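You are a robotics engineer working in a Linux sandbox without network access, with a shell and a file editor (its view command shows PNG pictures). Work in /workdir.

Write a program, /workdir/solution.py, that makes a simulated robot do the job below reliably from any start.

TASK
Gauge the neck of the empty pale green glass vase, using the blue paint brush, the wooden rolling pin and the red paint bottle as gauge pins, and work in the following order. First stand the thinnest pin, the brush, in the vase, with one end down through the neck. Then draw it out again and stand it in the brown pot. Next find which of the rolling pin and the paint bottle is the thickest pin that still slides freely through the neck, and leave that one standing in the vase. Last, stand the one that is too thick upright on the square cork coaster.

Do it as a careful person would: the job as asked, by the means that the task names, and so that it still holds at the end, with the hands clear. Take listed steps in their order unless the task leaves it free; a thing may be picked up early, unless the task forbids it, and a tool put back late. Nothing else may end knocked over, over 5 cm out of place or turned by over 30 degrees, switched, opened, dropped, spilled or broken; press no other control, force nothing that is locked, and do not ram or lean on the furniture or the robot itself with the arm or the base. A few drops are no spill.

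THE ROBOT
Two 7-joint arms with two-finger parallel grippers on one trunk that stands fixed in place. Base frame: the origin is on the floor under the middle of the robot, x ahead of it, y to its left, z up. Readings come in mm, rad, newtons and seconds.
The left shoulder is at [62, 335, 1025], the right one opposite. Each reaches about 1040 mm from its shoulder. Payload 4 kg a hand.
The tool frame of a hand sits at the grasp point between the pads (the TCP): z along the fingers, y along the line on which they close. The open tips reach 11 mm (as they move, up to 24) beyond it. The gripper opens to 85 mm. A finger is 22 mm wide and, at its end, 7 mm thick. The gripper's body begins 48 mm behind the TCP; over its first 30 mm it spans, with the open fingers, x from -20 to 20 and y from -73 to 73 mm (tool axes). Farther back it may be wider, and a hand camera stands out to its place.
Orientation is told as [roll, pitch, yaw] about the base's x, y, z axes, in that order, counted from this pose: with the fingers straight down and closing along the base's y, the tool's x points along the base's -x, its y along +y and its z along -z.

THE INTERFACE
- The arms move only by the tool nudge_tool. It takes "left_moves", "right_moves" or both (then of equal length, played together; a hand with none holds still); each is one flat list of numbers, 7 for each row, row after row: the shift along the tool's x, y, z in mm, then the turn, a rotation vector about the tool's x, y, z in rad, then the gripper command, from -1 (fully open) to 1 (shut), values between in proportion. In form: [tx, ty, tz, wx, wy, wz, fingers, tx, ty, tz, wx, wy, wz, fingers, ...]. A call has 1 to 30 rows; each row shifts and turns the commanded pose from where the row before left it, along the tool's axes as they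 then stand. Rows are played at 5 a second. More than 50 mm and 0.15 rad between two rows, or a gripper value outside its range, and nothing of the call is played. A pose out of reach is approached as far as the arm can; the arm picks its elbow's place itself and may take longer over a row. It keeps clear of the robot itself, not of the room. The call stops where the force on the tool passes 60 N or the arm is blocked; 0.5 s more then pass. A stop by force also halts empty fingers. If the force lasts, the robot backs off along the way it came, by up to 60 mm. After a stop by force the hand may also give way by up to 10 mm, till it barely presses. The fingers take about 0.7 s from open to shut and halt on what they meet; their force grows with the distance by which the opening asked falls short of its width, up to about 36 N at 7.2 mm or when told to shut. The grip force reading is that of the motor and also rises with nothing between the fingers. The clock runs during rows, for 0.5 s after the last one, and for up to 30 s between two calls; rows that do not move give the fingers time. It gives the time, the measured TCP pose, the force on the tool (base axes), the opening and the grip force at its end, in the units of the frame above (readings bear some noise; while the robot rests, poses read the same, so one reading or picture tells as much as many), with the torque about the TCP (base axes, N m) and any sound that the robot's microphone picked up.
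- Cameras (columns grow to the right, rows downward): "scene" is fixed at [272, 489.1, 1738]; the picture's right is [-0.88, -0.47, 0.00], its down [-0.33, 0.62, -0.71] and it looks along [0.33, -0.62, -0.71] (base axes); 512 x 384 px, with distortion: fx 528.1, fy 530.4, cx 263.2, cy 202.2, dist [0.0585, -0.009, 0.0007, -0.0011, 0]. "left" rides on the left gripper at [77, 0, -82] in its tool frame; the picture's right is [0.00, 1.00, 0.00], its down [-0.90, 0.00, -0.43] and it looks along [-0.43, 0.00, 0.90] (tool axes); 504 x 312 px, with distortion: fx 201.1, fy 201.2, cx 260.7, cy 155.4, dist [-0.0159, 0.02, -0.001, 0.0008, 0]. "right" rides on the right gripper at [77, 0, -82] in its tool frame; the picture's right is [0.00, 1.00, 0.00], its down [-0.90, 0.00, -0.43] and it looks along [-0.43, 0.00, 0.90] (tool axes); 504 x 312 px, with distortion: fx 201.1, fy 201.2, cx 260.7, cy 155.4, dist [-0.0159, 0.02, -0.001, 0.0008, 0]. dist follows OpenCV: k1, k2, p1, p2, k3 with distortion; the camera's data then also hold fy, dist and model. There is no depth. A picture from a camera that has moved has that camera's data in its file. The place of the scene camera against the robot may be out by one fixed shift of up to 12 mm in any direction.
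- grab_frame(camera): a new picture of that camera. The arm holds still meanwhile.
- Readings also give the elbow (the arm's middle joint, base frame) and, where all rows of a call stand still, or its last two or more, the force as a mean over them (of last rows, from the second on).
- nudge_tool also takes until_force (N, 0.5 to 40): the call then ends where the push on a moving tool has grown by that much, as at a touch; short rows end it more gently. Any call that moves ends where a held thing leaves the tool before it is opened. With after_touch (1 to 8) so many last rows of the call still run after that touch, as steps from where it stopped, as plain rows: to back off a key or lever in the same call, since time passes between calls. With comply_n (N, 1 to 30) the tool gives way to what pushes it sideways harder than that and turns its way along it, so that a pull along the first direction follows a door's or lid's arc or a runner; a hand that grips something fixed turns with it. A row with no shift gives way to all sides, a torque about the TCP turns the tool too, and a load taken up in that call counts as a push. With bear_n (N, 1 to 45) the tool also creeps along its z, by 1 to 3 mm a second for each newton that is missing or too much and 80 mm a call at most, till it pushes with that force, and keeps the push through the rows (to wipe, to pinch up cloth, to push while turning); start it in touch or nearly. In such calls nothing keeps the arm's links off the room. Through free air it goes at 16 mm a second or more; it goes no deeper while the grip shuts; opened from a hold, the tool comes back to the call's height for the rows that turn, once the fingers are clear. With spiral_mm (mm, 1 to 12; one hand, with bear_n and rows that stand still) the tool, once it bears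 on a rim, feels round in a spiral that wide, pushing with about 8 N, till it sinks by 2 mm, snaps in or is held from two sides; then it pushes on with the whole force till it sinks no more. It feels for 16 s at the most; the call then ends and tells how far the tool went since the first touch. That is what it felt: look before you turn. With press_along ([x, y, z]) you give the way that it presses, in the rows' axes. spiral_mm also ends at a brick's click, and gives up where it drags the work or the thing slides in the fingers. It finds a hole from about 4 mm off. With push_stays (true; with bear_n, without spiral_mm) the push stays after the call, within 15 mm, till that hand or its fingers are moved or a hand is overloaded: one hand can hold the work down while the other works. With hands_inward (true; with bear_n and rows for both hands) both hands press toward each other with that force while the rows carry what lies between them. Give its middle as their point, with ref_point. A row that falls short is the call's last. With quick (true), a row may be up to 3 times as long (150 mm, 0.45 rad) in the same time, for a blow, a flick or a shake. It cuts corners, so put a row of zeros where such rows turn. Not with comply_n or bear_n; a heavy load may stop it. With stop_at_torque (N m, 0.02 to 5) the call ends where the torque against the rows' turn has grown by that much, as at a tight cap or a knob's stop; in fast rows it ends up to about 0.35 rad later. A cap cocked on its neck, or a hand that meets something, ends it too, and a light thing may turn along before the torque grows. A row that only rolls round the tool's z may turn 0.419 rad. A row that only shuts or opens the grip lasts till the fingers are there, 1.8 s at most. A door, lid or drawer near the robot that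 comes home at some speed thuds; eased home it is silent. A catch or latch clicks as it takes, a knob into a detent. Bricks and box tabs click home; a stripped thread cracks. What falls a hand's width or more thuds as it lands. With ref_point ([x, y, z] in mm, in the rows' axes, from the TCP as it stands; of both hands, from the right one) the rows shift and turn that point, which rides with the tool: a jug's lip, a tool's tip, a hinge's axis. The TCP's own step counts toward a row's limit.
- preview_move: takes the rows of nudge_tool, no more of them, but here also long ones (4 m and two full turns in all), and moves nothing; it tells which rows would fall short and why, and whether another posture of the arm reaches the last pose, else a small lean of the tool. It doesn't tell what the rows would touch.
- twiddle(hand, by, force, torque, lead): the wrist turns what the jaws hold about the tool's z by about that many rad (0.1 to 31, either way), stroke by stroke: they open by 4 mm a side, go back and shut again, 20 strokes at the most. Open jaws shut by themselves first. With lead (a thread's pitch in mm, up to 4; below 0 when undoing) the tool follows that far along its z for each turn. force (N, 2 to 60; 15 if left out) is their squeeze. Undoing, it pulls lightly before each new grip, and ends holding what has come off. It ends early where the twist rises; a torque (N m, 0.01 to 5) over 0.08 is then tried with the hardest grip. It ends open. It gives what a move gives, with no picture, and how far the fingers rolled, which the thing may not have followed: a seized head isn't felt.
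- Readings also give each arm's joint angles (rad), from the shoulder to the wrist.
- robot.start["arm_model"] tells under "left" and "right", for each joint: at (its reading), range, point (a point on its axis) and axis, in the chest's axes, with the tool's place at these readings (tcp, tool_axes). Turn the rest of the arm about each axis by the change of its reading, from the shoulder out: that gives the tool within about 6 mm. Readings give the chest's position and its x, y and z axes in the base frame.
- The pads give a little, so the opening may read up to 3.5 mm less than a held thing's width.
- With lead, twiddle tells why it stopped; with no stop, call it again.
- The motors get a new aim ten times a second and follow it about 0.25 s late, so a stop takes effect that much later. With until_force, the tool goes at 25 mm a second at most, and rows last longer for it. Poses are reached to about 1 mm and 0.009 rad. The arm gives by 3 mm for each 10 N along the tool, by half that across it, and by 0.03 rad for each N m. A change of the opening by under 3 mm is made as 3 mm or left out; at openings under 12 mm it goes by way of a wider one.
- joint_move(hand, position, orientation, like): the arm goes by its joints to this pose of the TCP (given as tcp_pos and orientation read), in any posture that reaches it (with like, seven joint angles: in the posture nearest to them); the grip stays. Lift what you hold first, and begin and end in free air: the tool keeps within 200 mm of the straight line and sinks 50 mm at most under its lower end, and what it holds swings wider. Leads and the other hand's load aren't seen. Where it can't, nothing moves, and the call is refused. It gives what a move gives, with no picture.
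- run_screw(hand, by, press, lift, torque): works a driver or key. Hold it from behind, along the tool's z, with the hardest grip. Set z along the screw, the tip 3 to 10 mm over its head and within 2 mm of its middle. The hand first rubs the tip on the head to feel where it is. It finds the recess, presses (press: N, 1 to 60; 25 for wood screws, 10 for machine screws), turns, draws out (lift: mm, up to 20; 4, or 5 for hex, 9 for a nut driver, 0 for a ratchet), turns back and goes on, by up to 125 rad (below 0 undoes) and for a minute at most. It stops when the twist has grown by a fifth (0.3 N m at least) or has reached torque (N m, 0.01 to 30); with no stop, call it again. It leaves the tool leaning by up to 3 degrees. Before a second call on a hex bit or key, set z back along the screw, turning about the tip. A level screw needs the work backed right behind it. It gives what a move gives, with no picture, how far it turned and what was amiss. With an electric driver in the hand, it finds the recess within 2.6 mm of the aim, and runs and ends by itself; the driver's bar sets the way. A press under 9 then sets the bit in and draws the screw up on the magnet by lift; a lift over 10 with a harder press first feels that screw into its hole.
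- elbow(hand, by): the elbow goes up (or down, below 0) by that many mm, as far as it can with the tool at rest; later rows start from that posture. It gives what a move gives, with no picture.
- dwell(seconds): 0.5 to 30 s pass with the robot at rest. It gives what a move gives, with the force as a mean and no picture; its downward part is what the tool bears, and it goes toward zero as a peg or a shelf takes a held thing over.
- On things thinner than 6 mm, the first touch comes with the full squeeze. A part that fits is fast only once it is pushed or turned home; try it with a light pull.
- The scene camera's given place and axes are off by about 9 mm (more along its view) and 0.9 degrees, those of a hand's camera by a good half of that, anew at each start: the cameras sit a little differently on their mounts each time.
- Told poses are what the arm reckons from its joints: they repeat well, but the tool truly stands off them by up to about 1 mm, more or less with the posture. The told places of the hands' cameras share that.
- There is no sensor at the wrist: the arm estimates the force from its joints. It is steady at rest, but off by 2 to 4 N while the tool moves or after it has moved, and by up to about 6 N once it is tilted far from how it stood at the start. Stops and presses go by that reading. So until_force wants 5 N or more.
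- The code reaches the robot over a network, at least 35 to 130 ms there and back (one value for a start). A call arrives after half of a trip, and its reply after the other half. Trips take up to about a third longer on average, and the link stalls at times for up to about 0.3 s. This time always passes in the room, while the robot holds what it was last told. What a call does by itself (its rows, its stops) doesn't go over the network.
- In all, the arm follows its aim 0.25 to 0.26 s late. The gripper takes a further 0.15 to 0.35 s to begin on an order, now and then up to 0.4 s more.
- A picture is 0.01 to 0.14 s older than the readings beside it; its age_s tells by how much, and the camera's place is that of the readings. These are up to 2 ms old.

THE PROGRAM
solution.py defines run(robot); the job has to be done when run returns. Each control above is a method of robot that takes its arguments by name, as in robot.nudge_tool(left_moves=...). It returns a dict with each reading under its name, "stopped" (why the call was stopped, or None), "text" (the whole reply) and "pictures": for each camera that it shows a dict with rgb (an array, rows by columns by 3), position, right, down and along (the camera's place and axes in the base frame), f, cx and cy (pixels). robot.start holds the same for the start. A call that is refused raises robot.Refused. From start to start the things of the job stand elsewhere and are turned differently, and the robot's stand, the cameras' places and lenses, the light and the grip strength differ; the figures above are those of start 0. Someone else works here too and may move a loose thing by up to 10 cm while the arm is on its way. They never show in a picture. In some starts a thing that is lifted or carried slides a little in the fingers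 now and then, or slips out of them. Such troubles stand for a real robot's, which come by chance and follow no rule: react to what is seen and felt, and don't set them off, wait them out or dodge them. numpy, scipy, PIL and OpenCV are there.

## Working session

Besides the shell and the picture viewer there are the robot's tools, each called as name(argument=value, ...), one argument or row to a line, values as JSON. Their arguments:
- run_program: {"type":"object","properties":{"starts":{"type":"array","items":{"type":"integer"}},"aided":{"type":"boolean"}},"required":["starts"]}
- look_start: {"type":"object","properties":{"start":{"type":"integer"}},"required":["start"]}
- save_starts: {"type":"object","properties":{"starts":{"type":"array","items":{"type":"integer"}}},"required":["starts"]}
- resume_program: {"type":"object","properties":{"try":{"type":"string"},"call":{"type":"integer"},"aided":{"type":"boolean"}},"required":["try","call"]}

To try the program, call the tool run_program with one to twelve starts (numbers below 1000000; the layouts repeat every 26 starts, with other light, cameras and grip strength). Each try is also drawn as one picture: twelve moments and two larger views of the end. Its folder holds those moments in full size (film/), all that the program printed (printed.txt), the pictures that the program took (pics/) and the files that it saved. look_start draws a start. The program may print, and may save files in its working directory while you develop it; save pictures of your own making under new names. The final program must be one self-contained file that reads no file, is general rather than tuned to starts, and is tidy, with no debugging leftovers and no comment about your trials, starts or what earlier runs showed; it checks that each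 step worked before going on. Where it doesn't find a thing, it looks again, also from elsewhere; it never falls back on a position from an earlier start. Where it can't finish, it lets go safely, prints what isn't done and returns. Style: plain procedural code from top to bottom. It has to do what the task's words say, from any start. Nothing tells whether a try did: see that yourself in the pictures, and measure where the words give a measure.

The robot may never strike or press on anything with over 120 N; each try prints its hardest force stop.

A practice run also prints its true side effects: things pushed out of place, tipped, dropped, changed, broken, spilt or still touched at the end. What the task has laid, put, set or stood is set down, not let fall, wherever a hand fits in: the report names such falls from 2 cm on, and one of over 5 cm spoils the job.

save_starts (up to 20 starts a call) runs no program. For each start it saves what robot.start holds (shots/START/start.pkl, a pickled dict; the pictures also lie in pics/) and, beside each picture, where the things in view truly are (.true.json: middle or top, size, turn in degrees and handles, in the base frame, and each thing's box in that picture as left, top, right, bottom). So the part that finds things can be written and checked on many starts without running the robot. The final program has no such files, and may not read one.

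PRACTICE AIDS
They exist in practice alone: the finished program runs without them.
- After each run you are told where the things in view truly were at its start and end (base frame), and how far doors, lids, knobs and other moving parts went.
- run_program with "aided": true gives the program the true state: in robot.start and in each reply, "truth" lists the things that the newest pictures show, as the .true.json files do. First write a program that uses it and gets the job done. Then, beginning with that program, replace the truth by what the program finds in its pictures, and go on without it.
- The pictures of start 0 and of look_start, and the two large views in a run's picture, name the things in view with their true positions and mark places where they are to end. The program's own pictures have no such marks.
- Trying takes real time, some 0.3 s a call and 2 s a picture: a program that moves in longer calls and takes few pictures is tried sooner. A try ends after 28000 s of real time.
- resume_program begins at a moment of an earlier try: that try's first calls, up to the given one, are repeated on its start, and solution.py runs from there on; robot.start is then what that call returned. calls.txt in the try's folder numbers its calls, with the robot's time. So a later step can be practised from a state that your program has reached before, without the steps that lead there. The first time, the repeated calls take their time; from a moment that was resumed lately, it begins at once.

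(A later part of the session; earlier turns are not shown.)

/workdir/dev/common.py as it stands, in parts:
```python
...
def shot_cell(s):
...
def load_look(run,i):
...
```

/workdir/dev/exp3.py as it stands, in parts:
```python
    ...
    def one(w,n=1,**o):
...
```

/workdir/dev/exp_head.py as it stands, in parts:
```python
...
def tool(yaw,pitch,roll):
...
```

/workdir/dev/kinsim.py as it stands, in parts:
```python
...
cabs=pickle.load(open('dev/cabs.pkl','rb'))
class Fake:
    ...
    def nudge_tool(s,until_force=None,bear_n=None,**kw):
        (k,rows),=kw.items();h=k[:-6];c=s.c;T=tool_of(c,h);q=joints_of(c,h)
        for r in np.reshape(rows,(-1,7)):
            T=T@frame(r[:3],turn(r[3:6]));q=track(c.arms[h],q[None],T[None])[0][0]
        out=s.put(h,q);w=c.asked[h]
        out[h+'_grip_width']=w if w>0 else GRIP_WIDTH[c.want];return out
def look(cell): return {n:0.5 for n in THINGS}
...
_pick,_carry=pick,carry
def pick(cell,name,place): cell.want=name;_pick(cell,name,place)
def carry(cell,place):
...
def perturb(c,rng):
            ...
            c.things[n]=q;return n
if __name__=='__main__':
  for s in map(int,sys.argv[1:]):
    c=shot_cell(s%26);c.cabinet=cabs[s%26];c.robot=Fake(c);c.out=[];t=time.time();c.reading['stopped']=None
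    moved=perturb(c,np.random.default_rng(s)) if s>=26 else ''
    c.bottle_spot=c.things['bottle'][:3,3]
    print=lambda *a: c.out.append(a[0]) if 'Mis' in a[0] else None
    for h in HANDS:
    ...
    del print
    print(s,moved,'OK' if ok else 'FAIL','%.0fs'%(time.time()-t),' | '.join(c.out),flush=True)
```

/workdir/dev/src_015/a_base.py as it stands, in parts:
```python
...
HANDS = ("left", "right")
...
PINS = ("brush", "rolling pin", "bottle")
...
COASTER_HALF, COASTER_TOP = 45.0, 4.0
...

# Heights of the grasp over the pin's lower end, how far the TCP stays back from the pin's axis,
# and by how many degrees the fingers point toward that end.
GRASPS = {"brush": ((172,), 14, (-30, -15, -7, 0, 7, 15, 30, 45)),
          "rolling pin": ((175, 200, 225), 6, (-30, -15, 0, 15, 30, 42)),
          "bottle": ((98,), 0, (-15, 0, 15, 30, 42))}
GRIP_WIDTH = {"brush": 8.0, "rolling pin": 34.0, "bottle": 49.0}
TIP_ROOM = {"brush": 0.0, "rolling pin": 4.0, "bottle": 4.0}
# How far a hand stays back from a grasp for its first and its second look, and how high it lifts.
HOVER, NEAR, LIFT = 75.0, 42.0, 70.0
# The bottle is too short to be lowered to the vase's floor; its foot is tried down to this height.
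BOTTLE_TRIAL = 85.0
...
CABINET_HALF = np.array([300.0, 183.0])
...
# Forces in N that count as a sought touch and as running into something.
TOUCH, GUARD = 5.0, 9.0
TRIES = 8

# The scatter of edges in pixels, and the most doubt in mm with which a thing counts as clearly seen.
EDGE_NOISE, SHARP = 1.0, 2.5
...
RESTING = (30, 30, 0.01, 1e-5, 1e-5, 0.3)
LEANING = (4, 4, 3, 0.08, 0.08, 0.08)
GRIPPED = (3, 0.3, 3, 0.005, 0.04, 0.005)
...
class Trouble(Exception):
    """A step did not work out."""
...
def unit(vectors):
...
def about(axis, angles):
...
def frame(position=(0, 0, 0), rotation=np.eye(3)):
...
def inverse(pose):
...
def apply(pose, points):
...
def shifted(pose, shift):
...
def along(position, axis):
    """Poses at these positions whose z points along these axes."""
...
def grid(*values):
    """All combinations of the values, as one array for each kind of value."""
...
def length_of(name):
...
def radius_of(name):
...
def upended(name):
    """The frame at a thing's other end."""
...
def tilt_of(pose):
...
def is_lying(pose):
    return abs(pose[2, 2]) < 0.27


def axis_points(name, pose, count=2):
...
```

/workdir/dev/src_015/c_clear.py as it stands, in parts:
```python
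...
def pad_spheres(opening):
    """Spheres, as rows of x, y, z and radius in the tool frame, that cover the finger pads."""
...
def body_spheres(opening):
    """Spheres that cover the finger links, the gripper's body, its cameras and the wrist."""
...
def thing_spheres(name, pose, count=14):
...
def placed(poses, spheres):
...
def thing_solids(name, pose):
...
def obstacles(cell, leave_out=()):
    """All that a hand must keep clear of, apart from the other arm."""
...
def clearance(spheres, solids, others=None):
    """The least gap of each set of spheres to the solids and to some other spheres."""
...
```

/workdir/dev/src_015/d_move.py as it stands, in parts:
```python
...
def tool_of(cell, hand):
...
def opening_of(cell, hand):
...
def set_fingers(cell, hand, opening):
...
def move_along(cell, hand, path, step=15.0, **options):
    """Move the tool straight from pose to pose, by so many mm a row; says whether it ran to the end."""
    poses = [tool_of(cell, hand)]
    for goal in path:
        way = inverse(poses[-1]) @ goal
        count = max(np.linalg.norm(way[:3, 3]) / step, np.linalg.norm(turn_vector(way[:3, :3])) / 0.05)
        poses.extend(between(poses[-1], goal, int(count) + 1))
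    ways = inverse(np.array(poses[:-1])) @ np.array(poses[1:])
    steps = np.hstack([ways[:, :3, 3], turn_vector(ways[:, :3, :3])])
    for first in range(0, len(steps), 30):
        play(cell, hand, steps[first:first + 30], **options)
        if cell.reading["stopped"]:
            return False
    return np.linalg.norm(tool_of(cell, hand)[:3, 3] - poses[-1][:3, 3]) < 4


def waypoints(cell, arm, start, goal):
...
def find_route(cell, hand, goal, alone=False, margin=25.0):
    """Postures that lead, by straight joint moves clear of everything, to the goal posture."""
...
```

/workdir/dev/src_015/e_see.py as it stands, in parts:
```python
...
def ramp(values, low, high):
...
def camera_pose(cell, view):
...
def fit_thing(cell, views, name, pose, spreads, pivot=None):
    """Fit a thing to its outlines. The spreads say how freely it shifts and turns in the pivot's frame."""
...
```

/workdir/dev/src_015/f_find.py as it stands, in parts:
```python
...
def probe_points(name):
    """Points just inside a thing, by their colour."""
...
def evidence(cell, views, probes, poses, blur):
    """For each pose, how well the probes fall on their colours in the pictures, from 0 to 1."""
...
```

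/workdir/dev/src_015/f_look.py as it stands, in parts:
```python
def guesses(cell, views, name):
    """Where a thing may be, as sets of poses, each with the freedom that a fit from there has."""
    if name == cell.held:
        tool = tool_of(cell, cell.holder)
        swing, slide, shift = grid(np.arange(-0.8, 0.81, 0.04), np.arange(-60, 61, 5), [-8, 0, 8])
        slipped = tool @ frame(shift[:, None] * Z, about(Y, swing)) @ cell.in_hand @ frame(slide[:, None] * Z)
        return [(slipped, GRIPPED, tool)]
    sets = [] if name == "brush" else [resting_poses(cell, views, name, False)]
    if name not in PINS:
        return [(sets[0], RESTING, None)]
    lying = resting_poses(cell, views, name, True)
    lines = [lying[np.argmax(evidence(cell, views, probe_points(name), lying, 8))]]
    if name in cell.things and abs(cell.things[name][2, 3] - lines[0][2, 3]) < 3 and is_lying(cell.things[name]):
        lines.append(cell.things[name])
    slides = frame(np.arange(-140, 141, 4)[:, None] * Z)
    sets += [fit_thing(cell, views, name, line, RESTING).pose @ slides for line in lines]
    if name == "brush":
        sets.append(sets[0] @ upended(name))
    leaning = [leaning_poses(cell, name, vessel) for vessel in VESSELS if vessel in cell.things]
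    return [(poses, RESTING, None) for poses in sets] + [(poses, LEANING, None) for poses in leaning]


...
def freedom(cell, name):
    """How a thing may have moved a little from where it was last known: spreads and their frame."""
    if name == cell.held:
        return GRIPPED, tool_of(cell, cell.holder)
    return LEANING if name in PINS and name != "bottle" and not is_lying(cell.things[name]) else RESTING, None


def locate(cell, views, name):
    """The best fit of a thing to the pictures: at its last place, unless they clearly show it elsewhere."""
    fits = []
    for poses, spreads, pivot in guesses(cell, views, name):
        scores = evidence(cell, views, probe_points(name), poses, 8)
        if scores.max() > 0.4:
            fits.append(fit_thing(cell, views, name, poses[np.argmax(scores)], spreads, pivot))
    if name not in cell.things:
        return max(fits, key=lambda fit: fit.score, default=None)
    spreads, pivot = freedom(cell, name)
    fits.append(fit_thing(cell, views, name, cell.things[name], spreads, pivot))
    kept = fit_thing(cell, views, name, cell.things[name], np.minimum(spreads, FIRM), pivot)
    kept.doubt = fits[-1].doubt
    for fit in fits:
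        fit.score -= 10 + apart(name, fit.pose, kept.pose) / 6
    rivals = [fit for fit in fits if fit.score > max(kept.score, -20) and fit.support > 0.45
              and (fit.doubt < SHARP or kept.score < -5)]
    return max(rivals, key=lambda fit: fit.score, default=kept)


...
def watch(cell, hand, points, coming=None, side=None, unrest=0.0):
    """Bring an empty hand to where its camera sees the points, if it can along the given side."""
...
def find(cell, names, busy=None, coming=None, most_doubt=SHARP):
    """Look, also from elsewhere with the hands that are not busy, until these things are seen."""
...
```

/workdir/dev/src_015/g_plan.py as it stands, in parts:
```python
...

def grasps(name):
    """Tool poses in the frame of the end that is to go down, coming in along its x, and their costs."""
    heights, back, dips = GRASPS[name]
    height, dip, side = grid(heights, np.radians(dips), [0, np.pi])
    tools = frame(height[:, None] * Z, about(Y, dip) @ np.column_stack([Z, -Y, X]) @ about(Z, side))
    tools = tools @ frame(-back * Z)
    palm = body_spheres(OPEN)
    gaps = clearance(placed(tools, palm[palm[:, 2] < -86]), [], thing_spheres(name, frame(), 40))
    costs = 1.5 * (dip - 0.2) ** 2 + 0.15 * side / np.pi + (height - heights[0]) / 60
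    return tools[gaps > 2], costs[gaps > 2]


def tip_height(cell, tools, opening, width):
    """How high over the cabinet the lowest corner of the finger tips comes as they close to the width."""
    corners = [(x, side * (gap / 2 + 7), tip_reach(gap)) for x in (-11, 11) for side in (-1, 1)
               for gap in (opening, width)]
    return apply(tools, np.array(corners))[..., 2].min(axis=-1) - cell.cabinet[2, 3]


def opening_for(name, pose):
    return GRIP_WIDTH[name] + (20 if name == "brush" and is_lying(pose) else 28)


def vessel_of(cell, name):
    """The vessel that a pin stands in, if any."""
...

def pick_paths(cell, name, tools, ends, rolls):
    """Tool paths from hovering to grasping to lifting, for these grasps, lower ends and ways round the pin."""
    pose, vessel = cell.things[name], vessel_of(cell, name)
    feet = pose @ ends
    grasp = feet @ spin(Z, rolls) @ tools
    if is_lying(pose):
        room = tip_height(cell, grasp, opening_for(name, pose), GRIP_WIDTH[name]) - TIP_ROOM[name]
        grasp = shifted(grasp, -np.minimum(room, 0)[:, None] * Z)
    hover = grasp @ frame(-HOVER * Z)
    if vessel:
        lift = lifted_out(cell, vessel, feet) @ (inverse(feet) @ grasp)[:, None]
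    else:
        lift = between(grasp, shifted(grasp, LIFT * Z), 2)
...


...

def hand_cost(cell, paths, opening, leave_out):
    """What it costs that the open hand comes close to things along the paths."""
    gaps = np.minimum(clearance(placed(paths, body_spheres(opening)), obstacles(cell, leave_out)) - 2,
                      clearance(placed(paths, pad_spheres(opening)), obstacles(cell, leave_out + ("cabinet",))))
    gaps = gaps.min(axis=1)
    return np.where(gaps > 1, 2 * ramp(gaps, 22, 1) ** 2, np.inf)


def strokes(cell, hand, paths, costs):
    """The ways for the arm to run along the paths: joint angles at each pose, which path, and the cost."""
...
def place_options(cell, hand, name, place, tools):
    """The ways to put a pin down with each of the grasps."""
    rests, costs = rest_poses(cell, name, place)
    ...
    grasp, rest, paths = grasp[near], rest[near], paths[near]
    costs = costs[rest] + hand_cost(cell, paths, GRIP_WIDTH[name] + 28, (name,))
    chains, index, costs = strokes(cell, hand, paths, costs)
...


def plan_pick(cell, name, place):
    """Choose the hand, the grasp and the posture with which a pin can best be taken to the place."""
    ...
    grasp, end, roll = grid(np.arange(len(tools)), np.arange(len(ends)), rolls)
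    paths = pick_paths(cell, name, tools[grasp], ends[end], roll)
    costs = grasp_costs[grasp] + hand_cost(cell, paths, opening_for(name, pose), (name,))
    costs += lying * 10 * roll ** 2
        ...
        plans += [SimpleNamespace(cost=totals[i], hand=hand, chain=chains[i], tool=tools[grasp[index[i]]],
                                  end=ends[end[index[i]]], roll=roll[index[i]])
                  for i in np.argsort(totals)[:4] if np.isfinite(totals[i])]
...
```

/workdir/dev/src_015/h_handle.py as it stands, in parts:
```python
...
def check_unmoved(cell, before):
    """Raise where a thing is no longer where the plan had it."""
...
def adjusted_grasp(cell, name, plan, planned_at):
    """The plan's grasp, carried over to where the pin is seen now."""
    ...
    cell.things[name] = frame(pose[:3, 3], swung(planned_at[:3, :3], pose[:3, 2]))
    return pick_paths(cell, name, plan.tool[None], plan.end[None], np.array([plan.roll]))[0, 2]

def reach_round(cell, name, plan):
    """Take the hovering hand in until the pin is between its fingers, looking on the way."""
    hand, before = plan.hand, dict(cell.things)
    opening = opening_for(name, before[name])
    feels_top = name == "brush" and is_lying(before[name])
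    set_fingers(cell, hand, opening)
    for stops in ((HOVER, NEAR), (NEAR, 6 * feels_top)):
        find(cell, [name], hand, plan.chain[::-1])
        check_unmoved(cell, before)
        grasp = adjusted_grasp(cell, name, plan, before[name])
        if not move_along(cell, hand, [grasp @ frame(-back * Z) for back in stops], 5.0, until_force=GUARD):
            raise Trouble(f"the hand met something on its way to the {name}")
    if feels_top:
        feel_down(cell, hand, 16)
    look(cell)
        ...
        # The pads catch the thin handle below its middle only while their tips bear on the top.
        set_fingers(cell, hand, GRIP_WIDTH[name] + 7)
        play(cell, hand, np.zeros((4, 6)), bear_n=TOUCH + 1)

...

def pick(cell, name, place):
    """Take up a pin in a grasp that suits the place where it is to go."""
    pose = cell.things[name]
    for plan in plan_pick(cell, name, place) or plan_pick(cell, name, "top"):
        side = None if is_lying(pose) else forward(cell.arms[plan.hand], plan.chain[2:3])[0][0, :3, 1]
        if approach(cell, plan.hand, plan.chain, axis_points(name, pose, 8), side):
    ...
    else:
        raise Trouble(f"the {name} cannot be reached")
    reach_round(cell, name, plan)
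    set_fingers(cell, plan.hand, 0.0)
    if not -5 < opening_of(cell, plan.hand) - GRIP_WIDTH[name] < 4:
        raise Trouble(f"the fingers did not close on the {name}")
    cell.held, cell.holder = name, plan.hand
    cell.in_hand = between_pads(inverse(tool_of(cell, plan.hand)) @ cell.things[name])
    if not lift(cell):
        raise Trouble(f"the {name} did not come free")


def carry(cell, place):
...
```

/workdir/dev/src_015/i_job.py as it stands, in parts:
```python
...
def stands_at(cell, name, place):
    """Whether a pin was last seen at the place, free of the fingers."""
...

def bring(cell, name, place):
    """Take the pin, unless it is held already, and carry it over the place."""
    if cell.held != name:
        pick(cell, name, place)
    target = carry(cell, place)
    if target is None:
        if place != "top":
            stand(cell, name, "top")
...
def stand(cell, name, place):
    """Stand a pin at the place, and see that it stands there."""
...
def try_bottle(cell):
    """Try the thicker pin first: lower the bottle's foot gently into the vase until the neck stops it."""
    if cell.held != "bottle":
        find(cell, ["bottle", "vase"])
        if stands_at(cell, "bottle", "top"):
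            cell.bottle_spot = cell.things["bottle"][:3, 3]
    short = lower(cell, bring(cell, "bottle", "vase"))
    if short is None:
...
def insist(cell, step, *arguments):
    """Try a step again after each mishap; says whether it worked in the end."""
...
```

```bash
cd /workdir; python - <<'E'
import re
def sub(f,a,b,n=1):
    s=open(f).read(); assert s.count(a)>=1,(f,a); assert n!=1 or s.count(a)==1,(f,a,s.count(a)); open(f,'w').write(s.replace(a,b))
A,D,L,G,H,I=['src/'+x for x in('a_base.py','d_move.py','f_look.py','g_plan.py','h_handle.py','i_job.py')]
sub(A,'''# Heights of the grasp over the pin's lower end, how far the TCP stays back from the pin's axis,
# and by how many degrees the fingers point toward that end.
GRASPS = {"brush": ((172,), 14, (-30, -15, -7, 0, 7, 15, 30, 45)),
          "rolling pin": ((175, 200, 225), 6, (-30, -15, 0, 15, 30, 42)),
          "bottle": ((98,), 0, (-15, 0, 15, 30, 42))}
''','''# Heights of the grasp over the pin's lower end, how far the TCP stays back from the pin's axis,
# and by how many degrees the fingers point toward that end.
GRASPS = {"brush": ((172,), (14,), (-30, -15, -7, 0, 7, 15, 30, 45)),
          "rolling pin": ((175, 200, 225), (6,), (-30, -15, 0, 15, 30, 42)),
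          "bottle": ((98,), (0,), (-15, 0, 15, 30, 42))}
# The same for a pin that is hard to get at and only has to be moved to a free spot.
MAKESHIFT_GRASPS = {"brush": ((172, 130), (14,), (-30, -15, 0, 15, 30, 45)),
                    "rolling pin": ((150, 190, 230), (6, 18), (-30, 0, 30)),
                    "bottle": ((98, 70), (0, 10), (-15, 0, 15, 30, 42))}
''')
sub(A,'''TOUCH, GUARD = 5.0, 9.0
TRIES = 8
''','''TOUCH, GUARD = 5.0, 9.0
LEAST_GRIP = 14.0
TRIES = 12
''')
sub(A,'''LEANING = (4,''','''PROPPED = (15, 15, 15, 0.1, 0.1, 0.1)
LEANING = (4,''')
sub(A,"abs(pose[2, 2]) < 0.27","abs(pose[2, 2]) < 0.62")
sub(D,"poses[-1][:3, 3]) < 4","poses[-1][:3, 3]) < 10")
sub(L,'''    lines = [lying[np.argmax(evidence(cell, views, probe_points(name), lying, 8))]]
    if name in cell.things and abs(cell.things[name][2, 3] - lines[0][2, 3]) < 3 and is_lying(cell.things[name]):
        lines.append(cell.things[name])
''','''    lines = [best_pose(cell, views, name, lying)]
    if name in cell.things and lies_flat(cell, name):
        lines.append(cell.things[name])
''')
sub(L,'''    return [(poses, RESTING, None) for poses in sets] + [(poses, LEANING, None) for poses in leaning]
''','''    propped = [propped_poses(cell, view, name, best_pose(cell, [view], name, lying)) for view in views[:3]]
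    return ([(poses, RESTING, None) for poses in sets] + [(poses, LEANING, None) for poses in leaning]
            + [(np.concatenate(propped), PROPPED, None)])


def best_pose(cell, views, name, poses):
    return poses[np.argmax(evidence(cell, views, probe_points(name), poses, 8))]


def lies_flat(cell, name):
    heights = axis_points(name, cell.things[name])[:, 2] - cell.cabinet[2, 3]
    return np.abs(heights - radius_of(name)).max() < 3


def propped_poses(cell, view, name, flat):
    """Poses of a pin with one end raised, that look to this camera like the flat one."""
    ends = axis_points(name, flat)
    rays = camera_pose(cell, view)[:3, 3] - ends
    rise, end, slide = grid(np.arange(4, 140, 6), [0, 1], np.arange(-40, 41, 8))
    ends = ends + (rise[:, None] * np.eye(2)[end])[..., None] * rays / rays[:, 2:]
    axes = unit(ends[:, 1] - ends[:, 0])
    poses = along(ends.mean(axis=1) + (slide[:, None] - length_of(name) / 2) * axes, axes)
    return np.concatenate([poses, poses @ upended(name)]) if name == "brush" else poses
''')
sub(L,'''    return LEANING if name in PINS and name != "bottle" and not is_lying(cell.things[name]) else RESTING, None
''','''    upright = name not in PINS or (name == "bottle" and tilt_of(cell.things[name]) < 0.02)
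    return RESTING if upright or lies_flat(cell, name) else LEANING, None
''')
sub(L,'''            fits.append(fit_thing(cell, views, name, poses[np.argmax(scores)], spreads, pivot))
''','''            fits.append(fit_thing(cell, views, name, poses[np.argmax(scores)], spreads, pivot))
            fits[-1].score -= 12 * (spreads is PROPPED)
''')
sub(G,'''def grasps(name):''','''def grasps(name, kinds):''')
sub(G,'''    heights, back, dips = GRASPS[name]
    height, dip, side = grid(heights, np.radians(dips), [0, np.pi])
''','''    heights, backs, dips = kinds[name]
    height, back, dip, side = grid(heights, backs, np.radians(dips), [0, np.pi])
''')
sub(G,"tools @ frame(-back * Z)","tools @ frame(-back[:, None] * Z)")
sub(G,"+ (height - heights[0]) / 60","+ np.abs(height - heights[0]) / 60 + (back - backs[0]) / 8")
sub(G,'''    """How high over the cabinet the lowest corner of the finger tips comes as they close to the width."""''',
'''    """How high over the top or the coaster the lowest corner of the finger tips comes as they close to the width."""''')
sub(G,'''    return apply(tools, np.array(corners))[..., 2].min(axis=-1) - cell.cabinet[2, 3]
''','''    corners = apply(tools, np.array(corners))
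    over_coaster = np.abs(apply(inverse(cell.things["coaster"]), corners)[..., :2]).max(axis=-1) < COASTER_HALF
    return (corners[..., 2] - COASTER_TOP * over_coaster).min(axis=-1) - cell.cabinet[2, 3]
''')
sub(G,'''(20 if name == "brush"''','''(10 if name == "brush"''')
sub(G,'''    gaps = np.minimum(clearance(placed(paths, body_spheres(opening)), obstacles(cell, leave_out)) - 2,
                      clearance(placed(paths, pad_spheres(opening)), obstacles(cell, leave_out + ("cabinet",))))
    gaps = gaps.min(axis=1)
    return np.where(gaps > 1, 2 * ramp(gaps, 22, 1) ** 2, np.inf)
''','''    body, pads = placed(paths, body_spheres(opening)), placed(paths, pad_spheres(opening))
    gaps = np.minimum(clearance(body, obstacles(cell, (name,))) - 2,
                      clearance(pads, obstacles(cell, (name, "cabinet", "coaster")))).min(axis=1)
    on_coaster = clearance(pads, thing_solids("coaster", cell.things["coaster"])).min(axis=1) < 3
    return np.where(gaps > 1, 2 * ramp(gaps, 22, 1) ** 2 + 2 * on_coaster, np.inf)
''')
sub(G,"def hand_cost(cell, paths, opening, leave_out):","def hand_cost(cell, name, paths, opening):")
sub(G,'"""What it costs that the open hand comes close to things along the paths."""','"""What it costs that the hand, open round a pin, comes close to other things along the paths."""')
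sub(G,"hand_cost(cell, paths, GRIP_WIDTH[name] + 28, (name,))","hand_cost(cell, name, paths, GRIP_WIDTH[name] + 28)")
sub(G,"hand_cost(cell, paths, opening_for(name, pose), (name,))","hand_cost(cell, name, paths, opening_for(name, pose))")
sub(G,"def plan_pick(cell, name, place):","def plan_pick(cell, name, place, kinds):")
sub(G,"grasps(name)\n","grasps(name, kinds)\n")
sub(H,'''    feels_top = name == "brush" and is_lying(before[name])
    set_fingers(cell, hand, opening)
    for stops in ((HOVER, NEAR), (NEAR, 6 * feels_top)):
''','''    grasp = adjusted_grasp(cell, name, plan, before[name])
    feels_top = name == "brush" and tip_height(cell, grasp, opening, GRIP_WIDTH[name]) < 6
    set_fingers(cell, hand, opening)
    for stops in ((HOVER, NEAR), (NEAR, 6 * feels_top)):
''')
sub(H,'''        set_fingers(cell, hand, GRIP_WIDTH[name] + 7)
''','')
sub(H,'''def pick(cell, name, place):
    """Take up a pin in a grasp that suits the place where it is to go."""
    pose = cell.things[name]
    for plan in plan_pick(cell, name, place) or plan_pick(cell, name, "top"):
''','''def grip(cell, hand, name):
    """Shut the fingers firmly on a pin."""
    opening = cell.asked[hand]
    for _ in range(3):
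        set_fingers(cell, hand, 0.0)
        if cell.reading[hand + "_finger_force"] > LEAST_GRIP:
            if -5 < opening_of(cell, hand) - GRIP_WIDTH[name] < 4:
                return
            break
        set_fingers(cell, hand, opening)
    raise Trouble(f"the fingers did not close on the {name}")


def pick(cell, name, place):
    """Take up a pin, if it can be reached, in a grasp that suits the place where it is to go."""
    pose = cell.things[name] = along(cell.things[name][:3, 3], cell.things[name][:3, 2])
    for plan in plan_pick(cell, name, place, GRASPS) or plan_pick(cell, name, "top", MAKESHIFT_GRASPS):
''')
sub(H,'''        raise Trouble(f"the {name} cannot be reached")
    reach_round(cell, name, plan)
    set_fingers(cell, plan.hand, 0.0)
    if not -5 < opening_of(cell, plan.hand) - GRIP_WIDTH[name] < 4:
        raise Trouble(f"the fingers did not close on the {name}")
''','''        return False
    reach_round(cell, name, plan)
    grip(cell, plan.hand, name)
''')
sub(H,'''        raise Trouble(f"the {name} did not come free")
''','''        raise Trouble(f"the {name} did not come free")
    return True
''')
sub(I,'''def bring(cell, name, place):
    """Take the pin, unless it is held already, and carry it over the place."""
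    if cell.held != name:
        pick(cell, name, place)
''','''def make_room(cell, name):
    """Look from other sides at a pin that cannot be reached; if it lies as thought, put its neighbour aside."""
    pose = cell.things[name]
    for hand in HANDS:
        watch(cell, hand, axis_points(name, pose, 8), unrest=2.0)
    find(cell, [name])
    check_unmoved(cell, {name: pose})
    gaps = {other: clearance(thing_spheres(name, pose), thing_solids(other, cell.things[other]))
            for other in PINS if other != name and stands_at(cell, other, "top")}
    for other in sorted(gaps, key=gaps.get):
        if gaps[other] < 80 and pick(cell, other, "top"):
            stand(cell, other, "top")
            return


def take_stock(cell, name, place):
    """Unless the pin is held, put aside any other that is, and see where the pin and the place are."""
    if cell.held not in (None, name):
        stand(cell, cell.held, "top")
    if cell.held != name:
        find(cell, [name, place])


def bring(cell, name, place):
    """Take the pin, unless it is held already, and carry it over the place."""
    if cell.held != name and not pick(cell, name, place):
        make_room(cell, name)
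        raise Trouble(f"the {name} could not be reached")
''')
sub(I,'''    if cell.held != name:
        find(cell, [name, place])
        if stands_at(cell, name, place):
            return
    target''','''    take_stock(cell, name, place)
    if stands_at(cell, name, place):
        return
    target''')
sub(I,'''    if cell.held != "bottle":
        find(cell, ["bottle", "vase"])
        if stands_at(cell, "bottle", "top"):
            cell.bottle_spot = cell.things["bottle"][:3, 3]
''','''    take_stock(cell, "bottle", "vase")
    if stands_at(cell, "bottle", "top"):
        cell.bottle_spot = cell.things["bottle"][:3, 3]
''')
E
cat > dev/t14.py <<'E'
exec(open('/workdir/dev/common.py').read())
run=sys.argv[1]
for i in map(int,sys.argv[2:]):
    cell,views,L=load_look(run,i);t=time.time()
    for n in PINS:
        f=locate(cell,views,n);T=L['truth'].get(n)
        if f.support>0.4: cell.things[n]=f.pose
        print(i,n,(axis_points(n,f.pose,3)[1]-T['centre']).round(0) if T else None,'s%.2f d%.1f sc%.0f tilt%.0f'%(f.support,f.doubt,f.score,np.degrees(tilt_of(f.pose))))
    print('t',time.time()-t)
n='brush';cell.things[n]=along(cell.things[n][:3,3],cell.things[n][:3,2])
for n,place,kinds in (('brush','vase',GRASPS),('brush','top',MAKESHIFT_GRASPS),('rolling pin','top',GRASPS),('rolling pin','top',MAKESHIFT_GRASPS)):
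    t=time.time();P=plan_pick(cell,n,place,kinds);print(n,place,'%.1fs'%(time.time()-t),[(p.hand,round(p.cost,1),int(p.tool[2,3]),int(np.degrees(-np.arcsin(p.tool[2,2]))),int(p.end[2,3]>0),int(np.degrees(p.roll))) for p in P[:4]])
E
python dev/t14.py 015_start15 4 & python dev/t14.py 015_start17 5 6; wait
```

```text
5 brush [2. 0. 3.] s0.65 d2.0 sc41 tilt102
5 rolling pin [-0. -0.  1.] s0.76 d0.7 sc172 tilt90
5 bottle [ 0. -1.  0.] s0.83 d0.6 sc102 tilt0
t 2.4929134845733643
6 brush [2. 0. 3.] s0.65 d2.0 sc89 tilt102
6 rolling pin [ 1. -0.  1.] s0.77 d0.7 sc174 tilt90
6 bottle [ 0. -1.  0.] s0.81 d0.6 sc99 tilt0
t 1.259406566619873
brush vase 0.1s []
brush top 0.6s [('right', np.float64(3.9), 123, -29, 0, 0), ('right', np.float64(4.1), 123, -29, 0, 0), ('right', np.float64(4.2), 123, -29, 0, 6), ('right', np.float64(4.2), 123, -29, 0, 0)]
rolling pin top 0.9s [('right', np.float64(1.5), 176, 14, 1, 0), ('right', np.float64(1.7), 172, -29, 0, -6), ('right', np.float64(1.9), 176, 14, 1, 0), ('right', np.float64(2.0), 172, -29, 0, 6)]
rolling pin top 1.0s [('right', np.float64(1.3), 153, 29, 1, 0), ('right', np.float64(1.4), 153, 29, 1, -6), ('right', np.float64(1.6), 153, 29, 1, 6), ('right', np.float64(1.6), 153, 29, 1, 12)]
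4 brush [ 0. -1.  1.] s0.81 d0.3 sc122 tilt90
4 rolling pin [1. 0. 0.] s0.96 d0.4 sc194 tilt90
4 bottle [1. 0. 0.] s0.87 d0.7 sc44 tilt0
t 2.487945318222046
brush vase 0.6s [('left', np.float64(6.5), 170, -7, 1, 6), ('right', np.float64(6.6), 172, 0, 1, -6), ('left', np.float64(6.7), 170, -7, 1, 6), ('right', np.float64(6.7), 170, -7, 1, 0)]
brush top 0.9s [('right', np.float64(6.2), 133, 14, 1, 0), ('right', np.float64(6.5), 133, 14, 1, 0), ('right', np.float64(6.6), 133, 14, 1, 0), ('right', np.float64(6.8), 172, 0, 1, -6)]
rolling pin top 2.3s [('right', np.float64(2.5), 176, 14, 1, -12), ('right', np.float64(2.6), 178, 29, 1, -12), ('right', np.float64(2.8), 176, 14, 1, -18), ('right', np.float64(2.8), 176, 14, 1, -12)]
rolling pin top 2.2s [('right', np.float64(2.8), 153, 29, 1, -12), ('right', np.float64(3.0), 153, 29, 1, -6), ('right', np.float64(3.1), 153, 29, 1, -18), ('right', np.float64(3.1), 153, 29, 1, -12)]
```

```bash
cd /workdir; python - <<'E'
s=open('dev/kinsim.py').read()
s=s.replace("GRIP_WIDTH[c.want];return out","GRIP_WIDTH[c.want];out[h+'_finger_force']=25.0*(w==0);return out")
s=s.replace("cell.want=name;_pick(cell,name,place)","cell.want=name;return _pick(cell,name,place)")
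s=s.replace("if __name__","""def drop(c,rng):
    n=rng.choice(("brush","brush","rolling pin","bottle"));want=rng.choice([3,10,100])
    for _ in range(5000):
        mid=apply(c.cabinet,np.array([[*(rng.uniform(-1,1,2)*(CABINET_HALF-30)),radius_of(n)]]))[0];a=about(Z,rng.uniform(0,6.3))@X
        q=along(mid-a*length_of(n)/2,a);S=thing_spheres(n,q,40);S[:,3]-=1
        g=clearance(S,obstacles(c,('cabinet',n)))
        if 0<g<want and (np.abs(apply(inverse(c.cabinet),S[:,:3])[:,:2])<CABINET_HALF+20).all():
            c.things[n]=q;return f'{n} dropped gap {g:.0f} at {apply(inverse(c.cabinet),mid[None])[0,:2].round()}'
if __name__""")
s=s.replace("moved=perturb(c,np.random.default_rng(s)) if s>=26 else ''\n    c.bottle_spot=c.things['bottle'][:3,3]","c.bottle_spot=c.things['bottle'][:3,3]\n    moved=(drop if s>=100 else perturb)(c,np.random.default_rng(s)) if s>=26 else ''")
s=s.replace("' | '.join(c.out),flush","' | '.join(o[8:] for o in c.out if 'Mis' in o),flush")
open('dev/kinsim.py','w').write(s)
E
export OMP_NUM_THREADS=1 OPENBLAS_NUM_THREADS=1; timeout 560 python dev/kinsim.py $(seq 100 129) > dev/k1.txt 2>&1 & timeout 560 python dev/kinsim.py $(seq 130 159) > dev/k2.txt 2>&1; wait; cat dev/k1.txt dev/k2.txt | cut -c1-230
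```

```text
100 bottle dropped gap 7 at [-262.  102.] FAIL 10s the bottle could not be reached. | the bottle could not be reached. | the bottle could not be reached. | the bottle could not be reached. | the bottle could not be reached. | the 
101 brush dropped gap 55 at [-76.  87.] OK 10s 
102 brush dropped gap 0 at [ 26. -63.] OK 17s 
Traceback (most recent call last):
  File "/workdir/dev/kinsim.py", line 51, in <module>
    c=shot_cell(s%26);c.cabinet=cabs[s%26];c.robot=Fake(c);c.out=[];t=time.time();c.reading['stopped']=None
  File "<string>", line 85, in shot_cell
FileNotFoundError: [Errno 2] No such file or directory: '/workdir/shots/25/start.pkl'
130 rolling pin dropped gap 2 at [27. -7.] OK 19s 
131 brush dropped gap 6 at [-189.   16.] OK 25s the brush could not be carried to the vase as it was held.
132 bottle dropped gap 3 at [24. 60.] OK 9s 
133 rolling pin dropped gap 61 at [-123.  -47.] OK 10s 
134 bottle dropped gap 20 at [ 86. -91.] OK 9s 
135 brush dropped gap 4 at [162. -37.] OK 13s the brush could not be reached.
136 bottle dropped gap 0 at [181.   2.] FAIL 19s the bottle could not be reached. | the bottle could not be reached. | the bottle could not be reached. | the bottle could not be reached. | the bottle could not be reached. | the bo
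137 brush dropped gap 14 at [-18.  -7.] OK 20s 
138 rolling pin dropped gap 5 at [ 25. -30.] OK 25s 
139 brush dropped gap 3 at [-70. -37.] OK 16s 
140 rolling pin dropped gap 34 at [66. 63.] OK 29s 
141 brush dropped gap 33 at [127. -30.] OK 14s 
142 brush dropped gap 3 at [-163.  -94.] OK 9s 
143 bottle dropped gap 7 at [112. 117.] OK 20s 
144 brush dropped gap 49 at [-110. -131.] OK 16s 
145 rolling pin dropped gap 9 at [-202.   87.] OK 16s 
146 bottle dropped gap 60 at [ 218. -104.] OK 21s 
147 brush dropped gap 34 at [-182.  -70.] OK 13s 
148 brush dropped gap 3 at [-113.  -71.] OK 11s 
149 brush dropped gap 1 at [ 190. -110.] OK 62s 
150 rolling pin dropped gap 0 at [-55.  14.] OK 9s 
151 rolling pin dropped gap 4 at [-41. -96.] OK 51s 
152 rolling pin dropped gap 0 at [-130.   63.] OK 47s 
153 rolling pin dropped gap 36 at [-64. 138.] OK 17s 
154 brush dropped gap 1 at [ 7. 40.] OK 11s 
Traceback (most recent call last):
  File "/workdir/dev/kinsim.py", line 51, in <module>
    c=shot_cell(s%26);c.cabinet=cabs[s%26];c.robot=Fake(c);c.out=[];t=time.time();c.reading['stopped']=None
  File "<string>", line 85, in shot_cell
FileNotFoundError: [Errno 2] No such file or directory: '/workdir/shots/25/start.pkl'
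```

```bash
cd /workdir; python - <<'E'
def sub(f,a,b,n=1):
    s=open(f).read(); assert s.count(a)>=1,(f,a); assert n!=1 or s.count(a)==1,(f,a,s.count(a)); open(f,'w').write(s.replace(a,b))
A,D,L,G,H,I=['src/'+x for x in('a_base.py','d_move.py','f_look.py','g_plan.py','h_handle.py','i_job.py')]
sub(A,'"bottle": ((98, 70), (0, 10), (-15, 0, 15, 30, 42))}','"bottle": ((98, 65, 30), (0, 12), (-15, 0, 15, 30, 42, 55))}')
sub(A,'''TIP_ROOM =''','''# By how much the fingers open beyond a pin's width, as a rule and where room is short.
WIDE, NARROW = 28.0, 10.0
TIP_ROOM =''')
sub(G,'''def opening_for(name, pose):
    return GRIP_WIDTH[name] + (10 if name == "brush" and is_lying(pose) else 28)


''','')
sub(G,"def pick_paths(cell, name, tools, ends, rolls):","def pick_paths(cell, name, opening, tools, ends, rolls):")
sub(G,"tip_height(cell, grasp, opening_for(name, pose), GRIP_WIDTH[name])","tip_height(cell, grasp, opening, GRIP_WIDTH[name])")
sub(G,"GRIP_WIDTH[name] + 28","GRIP_WIDTH[name] + WIDE")
sub(H,"GRIP_WIDTH[name] + 28","GRIP_WIDTH[name] + WIDE")
sub(G,'''    tools, grasp_costs = grasps(name, kinds)
''','''    opening = GRIP_WIDTH[name] + (NARROW if lying and (name == "brush" or kinds is MAKESHIFT_GRASPS) else WIDE)
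    tools, grasp_costs = grasps(name, kinds)
''')
sub(G,"pick_paths(cell, name, tools[grasp]","pick_paths(cell, name, opening, tools[grasp]")
sub(G,"paths, opening_for(name, pose))","paths, opening)")
sub(G,"roll=roll[index[i]])","roll=roll[index[i]], opening=opening)")
sub(H,"pick_paths(cell, name, plan.tool[None]","pick_paths(cell, name, plan.opening, plan.tool[None]")
sub(H,'''    hand, before = plan.hand, dict(cell.things)
    opening = opening_for(name, before[name])
''','''    hand, opening, before = plan.hand, plan.opening, dict(cell.things)
''')
E
sed -i 's/c=shot_cell(s%26);c.cabinet=cabs\[s%26\]/k=s%26%25;c=shot_cell(k);c.cabinet=cabs[k]/' dev/kinsim.py
export OMP_NUM_THREADS=1 OPENBLAS_NUM_THREADS=1; timeout 560 python dev/kinsim.py $(seq 100 129) > dev/k1.txt 2>&1 & timeout 560 python dev/kinsim.py 136 $(seq 155 185) > dev/k2.txt 2>&1; wait; cat dev/k1.txt dev/k2.txt | cut -c1-170 | grep -v 'OK [0-9]*s $'; cat dev/k1.txt dev/k2.txt | wc -l
```

```text
100 bottle dropped gap 7 at [-262.  102.] OK 17s the bottle could not be carried to the vase as it was held.
103 rolling pin dropped gap 1 at [-125.  -82.] OK 24s the rolling pin could not be carried to the top as it was held.
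107 brush dropped gap 10 at [-12.   1.] OK 12s the brush could not be reached.
111 brush dropped gap 1 at [253. -77.] FAIL 101s the brush could not be reached. | the brush could not be reached. | the brush could not be reached. | the brush could not
122 bottle dropped gap 18 at [174.   2.] FAIL 73s the bottle could not be reached. | the bottle could not be reached. | the bottle could not be reached. | the bottle coul
124 bottle dropped gap 2 at [154. 144.] FAIL 40s the bottle could not be reached. | the bottle could not be reached. | the bottle could not be reached. | the bottle could
136 bottle dropped gap 0 at [181.   2.] FAIL 20s the bottle could not be reached. | the bottle could not be reached. | the bottle could not be reached. | the bottle could
159 bottle dropped gap 42 at [125. 136.] FAIL 12s the bottle could not be reached. | the bottle could not be reached. | the bottle could not be reached. | the bottle coul
161 bottle dropped gap 10 at [ 131. -138.] FAIL 6s the bottle could not be carried to the top as it was held. | the bottle could not be carried to the top as it was held.
169 bottle dropped gap 2 at [-76. 119.] FAIL 8s the bottle could not be carried to the top as it was held. | the bottle could not be carried to the top as it was held. | 
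171 bottle dropped gap 1 at [-70.  38.] FAIL 9s the brush could not be reached. | the brush could not be reached. | the brush could not be reached. | the brush could not 
173 bottle dropped gap 1 at [ 94. -98.] OK 14s the bottle could not be carried to the vase as it was held.
182 bottle dropped gap 0 at [-98.  -8.] FAIL 6s the bottle could not be carried to the top as it was held. | the bottle could not be carried to the top as it was held. | 
185 brush dropped gap 1 at [-74.  96.] OK 17s the brush could not be reached.
57
```

```bash
cd /workdir; grep -n 'NARROW\|opening_for' src/*.py | cut -c1-170; cat > dev/t15.py <<'E'
src=open('/workdir/dev/kinsim.py').read().split("if __name__")[0];exec(src)
for s in map(int,sys.argv[1:]):
    k=s%26%25;c=shot_cell(k);c.cabinet=cabs[k];c.bottle_spot=c.things['bottle'][:3,3];c.mishaps=0
    m=drop(c,np.random.default_rng(s));n=m.split(' dropped')[0];print(s,m)
    for o,p in c.things.items(): print('   ',o,apply(inverse(c.cabinet),axis_points(o,p))[:,:2].round().tolist())
    print('   base',axis_points(n,c.things[n]).round().tolist())
    for kinds in (GRASPS,MAKESHIFT_GRASPS):
        tools,gc=grasps(n,kinds);ends=np.array([frame()] if n=='bottle' else [frame(),upended(n)])
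        g,e,r=grid(np.arange(len(tools)),np.arange(len(ends)),np.radians(np.arange(-18,19,6)))
        op=GRIP_WIDTH[n]+10;P=pick_paths(c,n,op,tools[g],ends[e],r);hc=hand_cost(c,n,P,op)
        print('   free hand',np.isfinite(hc).sum(),'of',len(hc),end=' ')
        for h in HANDS:
            ch,ix,co=strokes(c,h,P,hc);u=np.unique(g[ix]);print(h,len(ix),sorted({(int(t[2,3]),int(np.degrees(-np.arcsin(t[2,2])))) for t in tools[u]})[:8],end=' ')
            if len(u): print('place',len(place_options(c,h,n,'top',tools[u]).costs),end=' ')
        print()
E
python dev/t15.py 111 122 124 136 159 161 169 171 182 2>&1 | cut -c1-260
```

```text
src/a_base.py:62:WIDE, NARROW = 28.0, 10.0
src/g_plan.py:154:    opening = GRIP_WIDTH[name] + (NARROW if lying and (name == "brush" or kinds is MAKESHIFT_GRASPS) else WIDE)
111 brush dropped gap 1 at [253. -77.]
    brush [[304.0, -181.0], [202.0, 26.0]]
    rolling pin [[51.0, -121.0], [51.0, 159.0]]
    bottle [[198.0, -112.0], [198.0, -112.0]]
    coaster [[144.0, 43.0], [144.0, 43.0]]
    pot [[-193.0, -16.0], [-193.0, -16.0]]
    vase [[-119.0, 119.0], [-119.0, 119.0]]
   base [[816.0, -391.0, 934.0], [890.0, -173.0, 934.0]]
   free hand 41 of 224 left 0 [] right 0 [] 
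   free hand 55 of 336 left 0 [] right 0 [] 
122 bottle dropped gap 18 at [174.   2.]
    brush [[-41.0, -212.0], [-45.0, 18.0]]
    rolling pin [[3.0, -179.0], [8.0, 101.0]]
    bottle [[105.0, 52.0], [244.0, -49.0]]
    coaster [[227.0, 80.0], [227.0, 80.0]]
    pot [[-147.0, -13.0], [-147.0, -13.0]]
    vase [[-130.0, 98.0], [-130.0, 98.0]]
   base [[805.0, -50.0, 955.0], [831.0, -220.0, 955.0]]
   free hand 30 of 70 left 0 [] right 0 [] 
   free hand 210 of 455 left 0 [] right 0 [] 
124 bottle dropped gap 2 at [154. 144.]
    brush [[-1.0, -185.0], [-106.0, 20.0]]
    rolling pin [[50.0, -121.0], [50.0, 159.0]]
    bottle [[94.0, 204.0], [215.0, 83.0]]
    coaster [[189.0, 64.0], [189.0, 64.0]]
    pot [[-234.0, -13.0], [-234.0, -13.0]]
    vase [[-147.0, 124.0], [-147.0, 124.0]]
   base [[869.0, 101.0, 955.0], [869.0, -71.0, 955.0]]
   free hand 34 of 70 left 0 [] right 0 [] 
   free hand 178 of 455 left 0 [] right 0 [] 
136 bottle dropped gap 0 at [181.   2.]
    brush [[-118.0, -150.0], [7.0, 43.0]]
    rolling pin [[51.0, -121.0], [51.0, 159.0]]
    bottle [[104.0, -36.0], [259.0, 40.0]]
    coaster [[255.0, -41.0], [255.0, -41.0]]
    pot [[-174.0, -109.0], [-174.0, -109.0]]
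    vase [[-224.0, 146.0], [-224.0, 146.0]]
   base [[777.0, -77.0, 955.0], [940.0, -132.0, 955.0]]
   free hand 26 of 70 left 0 [] right 0 [] 
   free hand 194 of 455 left 0 [] right 22 [(26, -14), (30, -14)] place 0 
159 bottle dropped gap 42 at [125. 136.]
    brush [[-21.0, -162.0], [209.0, -171.0]]
    rolling pin [[70.0, -54.0], [-98.0, 169.0]]
    bottle [[80.0, 209.0], [169.0, 62.0]]
    coaster [[185.0, -86.0], [185.0, -86.0]]
    pot [[-248.0, -94.0], [-248.0, -94.0]]
    vase [[-213.0, 120.0], [-213.0, 120.0]]
   base [[934.0, 114.0, 955.0], [892.0, -53.0, 955.0]]
   free hand 47 of 70 left 0 [] right 0 [] 
   free hand 244 of 455 left 0 [] right 0 [] 
161 bottle dropped gap 10 at [ 131. -138.]
    brush [[-39.0, -147.0], [-39.0, 83.0]]
    rolling pin [[7.0, 165.0], [26.0, -114.0]]
    bottle [[45.0, -128.0], [216.0, -147.0]]
    coaster [[257.0, 129.0], [257.0, 129.0]]
    pot [[-237.0, -111.0], [-237.0, -111.0]]
    vase [[-131.0, 13.0], [-131.0, 13.0]]
   base [[599.0, -100.0, 955.0], [707.0, -235.0, 955.0]]
   free hand 34 of 70 left 0 [] right 222 [(98, -14), (98, 0), (98, 14)] place 382 
   free hand 234 of 455 left 205 [(26, -14), (30, -14), (61, -14), (65, -14)] place 0 right 1454 [(26, -14), (30, -14), (30, 0), (30, 14), (33, 14), (61, -14), (65, -14), (65, 0)] place 1230 
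169 bottle dropped gap 2 at [-76. 119.]
    brush [[-39.0, -146.0], [-39.0, 84.0]]
    rolling pin [[49.0, -140.0], [0.0, 136.0]]
    bottle [[-54.0, 36.0], [-98.0, 202.0]]
    coaster [[232.0, 32.0], [232.0, 32.0]]
    vase [[-189.0, 4.0], [-189.0, 4.0]]
    pot [[-117.0, -150.0], [-117.0, -150.0]]
   base [[716.0, 86.0, 955.0], [802.0, 235.0, 955.0]]
   free hand 33 of 70 left 58 [(98, -14), (98, 0)] place 28 right 0 [] 
   free hand 200 of 455 left 371 [(26, -14), (30, -14), (30, 0), (30, 14), (33, 14), (61, -14), (65, -14), (65, 0)] place 212 right 0 [] 
171 bottle dropped gap 1 at [-70.  38.]
    brush [[-102.0, -69.0], [-86.0, 161.0]]
    rolling pin [[-21.0, 104.0], [-16.0, -176.0]]
    bottle [[-67.0, -48.0], [-73.0, 124.0]]
    coaster [[95.0, 96.0], [95.0, 96.0]]
    vase [[-215.0, -22.0], [-215.0, -22.0]]
    pot [[-122.0, -136.0], [-122.0, -136.0]]
   base [[612.0, 1.0, 955.0], [730.0, 126.0, 955.0]]
   free hand 0 of 70 left 0 [] right 0 [] 
   free hand 0 of 455 left 0 [] right 0 [] 
182 bottle dropped gap 0 at [-98.  -8.]
    brush [[11.0, 158.0], [-21.0, -70.0]]
    rolling pin [[103.0, 157.0], [156.0, -118.0]]
    bottle [[-22.0, -47.0], [-174.0, 32.0]]
    coaster [[248.0, 121.0], [248.0, 121.0]]
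    vase [[-208.0, -1.0], [-208.0, -1.0]]
    pot [[-36.0, -152.0], [-36.0, -152.0]]
   base [[609.0, -66.0, 955.0], [558.0, 98.0, 955.0]]
   free hand 16 of 70 left 45 [(98, -14), (98, 0), (98, 14)] place 93 right 66 [(98, -14), (98, 0)] place 5 
   free hand 180 of 455 left 679 [(30, 0), (30, 14), (30, 29), (30, 42), (33, 14), (36, 29), (38, 42), (61, -14)] place 1095 right 807 [(26, -14), (30, -14), (30, 0), (30, 14), (33, 14), (61, -14), (65, -14), (65, 0)] place 21 
```

```bash
cd /workdir; python - <<'E'
def sub(f,a,b,n=1):
    s=open(f).read(); assert s.count(a)>=1,(f,a); assert n!=1 or s.count(a)==1,(f,a,s.count(a)); open(f,'w').write(s.replace(a,b))
A,D,L,G,H,I=['src/'+x for x in('a_base.py','d_move.py','f_look.py','g_plan.py','h_handle.py','i_job.py')]
sub(G,"grasp = shifted(grasp, -np.minimum(room, 0)[:, None] * Z)","grasp = grasp @ frame((np.minimum(room, 0) / np.maximum(-grasp[:, 2, 2], 0.3))[:, None] * Z)")
E
cat > dev/t16.py <<'E'
src=open('/workdir/dev/kinsim.py').read().split("if __name__")[0];exec(src)
_po,_ap,_fr,_pp=place_options,approach,find_route,plan_pick
def place_options(cell,hand,name,place,tools):
    o=_po(cell,hand,name,place,tools)
    if len(tools)==1 and cell.held: print('  options',place,len(o.costs),tools[0][:3,3].round(),np.degrees(-np.arcsin(tools[0][2,2])).round())
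    return o
def approach(cell,hand,chain,points,side):
    r=_ap(cell,hand,chain,points,side);print('  approach',hand,r,find_route(cell,hand,chain[0],alone=True) is not None if not r else '');return r
def plan_pick(cell,n,place,kinds):
    P=_pp(cell,n,place,kinds);print(' plan',n,place,[(p.hand,round(float(p.cost),1),p.tool[:3,3].round().tolist(),int(np.degrees(-np.arcsin(p.tool[2,2]))),int(np.degrees(p.roll))) for p in P[:2]]);return P
TRIES=2
for s in map(int,sys.argv[1:]):
    k=s%26%25;c=shot_cell(k);c.cabinet=cabs[k];c.robot=Fake(c);c.out=[];c.reading['stopped']=None;c.bottle_spot=c.things['bottle'][:3,3]
    print(s,drop(c,np.random.default_rng(s)))
    for h in HANDS:
        tool=tool_of(c,h);move_along(c,h,[shifted(tool,(1200-tool[2,3])*Z)])
    insist(c,withdraw);print(insist(c,try_bottle))
E
python dev/t16.py 161 169 182 | cut -c1-200 | uniq -c
```

```text
      1 161 bottle dropped gap 10 at [ 131. -138.]
      1  plan bottle vase [('right', 1.4, [0.0, 0.0, 98.0], 0, 0), ('right', 1.4, [0.0, 0.0, 98.0], 0, 6)]
      1   approach right True 
      1   options vase 32 [-0. -0. 98.] -0.0
      1   approach right True 
      1 The bottle is too thick: the neck stops it 14 mm down.
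      1 True
      1 169 bottle dropped gap 2 at [-76. 119.]
      1  plan bottle vase [('left', 2.2, [0.0, 0.0, 98.0], 0, -18), ('left', 2.5, [0.0, 0.0, 98.0], 0, -18)]
      1   approach left True 
      1   options vase 13 [-10.   0.  98.] -0.0
      1   approach left True 
      1 The bottle is too thick: the neck stops it 14 mm down.
      1 True
      1 182 bottle dropped gap 0 at [-98.  -8.]
      1  plan bottle vase [('left', 3.0, [0.0, 0.0, 98.0], 0, 6), ('right', 3.3, [0.0, 0.0, 98.0], 0, 0)]
      1   approach left True 
      1   options vase 6 [-4. -0. 98.] 0.0
      1   approach left True 
      1 The bottle is too thick: the neck stops it 14 mm down.
      1 True
```

```bash
cd /workdir; sed -i 's/print(insist(c,try_bottle))/print(insist(c,try_bottle) and insist(c,stand,"bottle","top"))/' dev/t16.py; python dev/t16.py 161 169 182 | cut -c1-200 | uniq -c
```

```text
      1 161 bottle dropped gap 10 at [ 131. -138.]
      1  plan bottle vase [('right', 1.4, [0.0, 0.0, 98.0], 0, 0), ('right', 1.4, [0.0, 0.0, 98.0], 0, 6)]
      1   approach right True 
      1   options vase 32 [-0. -0. 98.] -0.0
      1   approach right True 
      1 The bottle is too thick: the neck stops it 14 mm down.
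      1   options top 98 [-0. -0. 98.] -0.0
      1   approach right True 
      1 True
      1 169 bottle dropped gap 2 at [-76. 119.]
      1  plan bottle vase [('left', 2.2, [0.0, 0.0, 98.0], 0, -18), ('left', 2.5, [0.0, 0.0, 98.0], 0, -18)]
      1   approach left True 
      1   options vase 13 [-10.   0.  98.] -0.0
      1   approach left True 
      1 The bottle is too thick: the neck stops it 14 mm down.
      1   options top 0 [-10.   0.  98.] -0.0
      1 Mishap: the bottle could not be carried to the top as it was held.
      1   options top 0 [-10.   0.  98.] -0.0
      1 Mishap: the bottle could not be carried to the top as it was held.
      1 False
      1 182 bottle dropped gap 0 at [-98.  -8.]
      1  plan bottle vase [('left', 3.0, [0.0, 0.0, 98.0], 0, 6), ('right', 3.3, [0.0, 0.0, 98.0], 0, 0)]
      1   approach left True 
      1   options vase 6 [-4. -0. 98.] 0.0
      1   approach left True 
      1 The bottle is too thick: the neck stops it 14 mm down.
      1   options top 0 [-4. -0. 98.] 0.0
      1 Mishap: the bottle could not be carried to the top as it was held.
      1   options top 0 [-4. -0. 98.] 0.0
      1 Mishap: the bottle could not be carried to the top as it was held.
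      1 False
```

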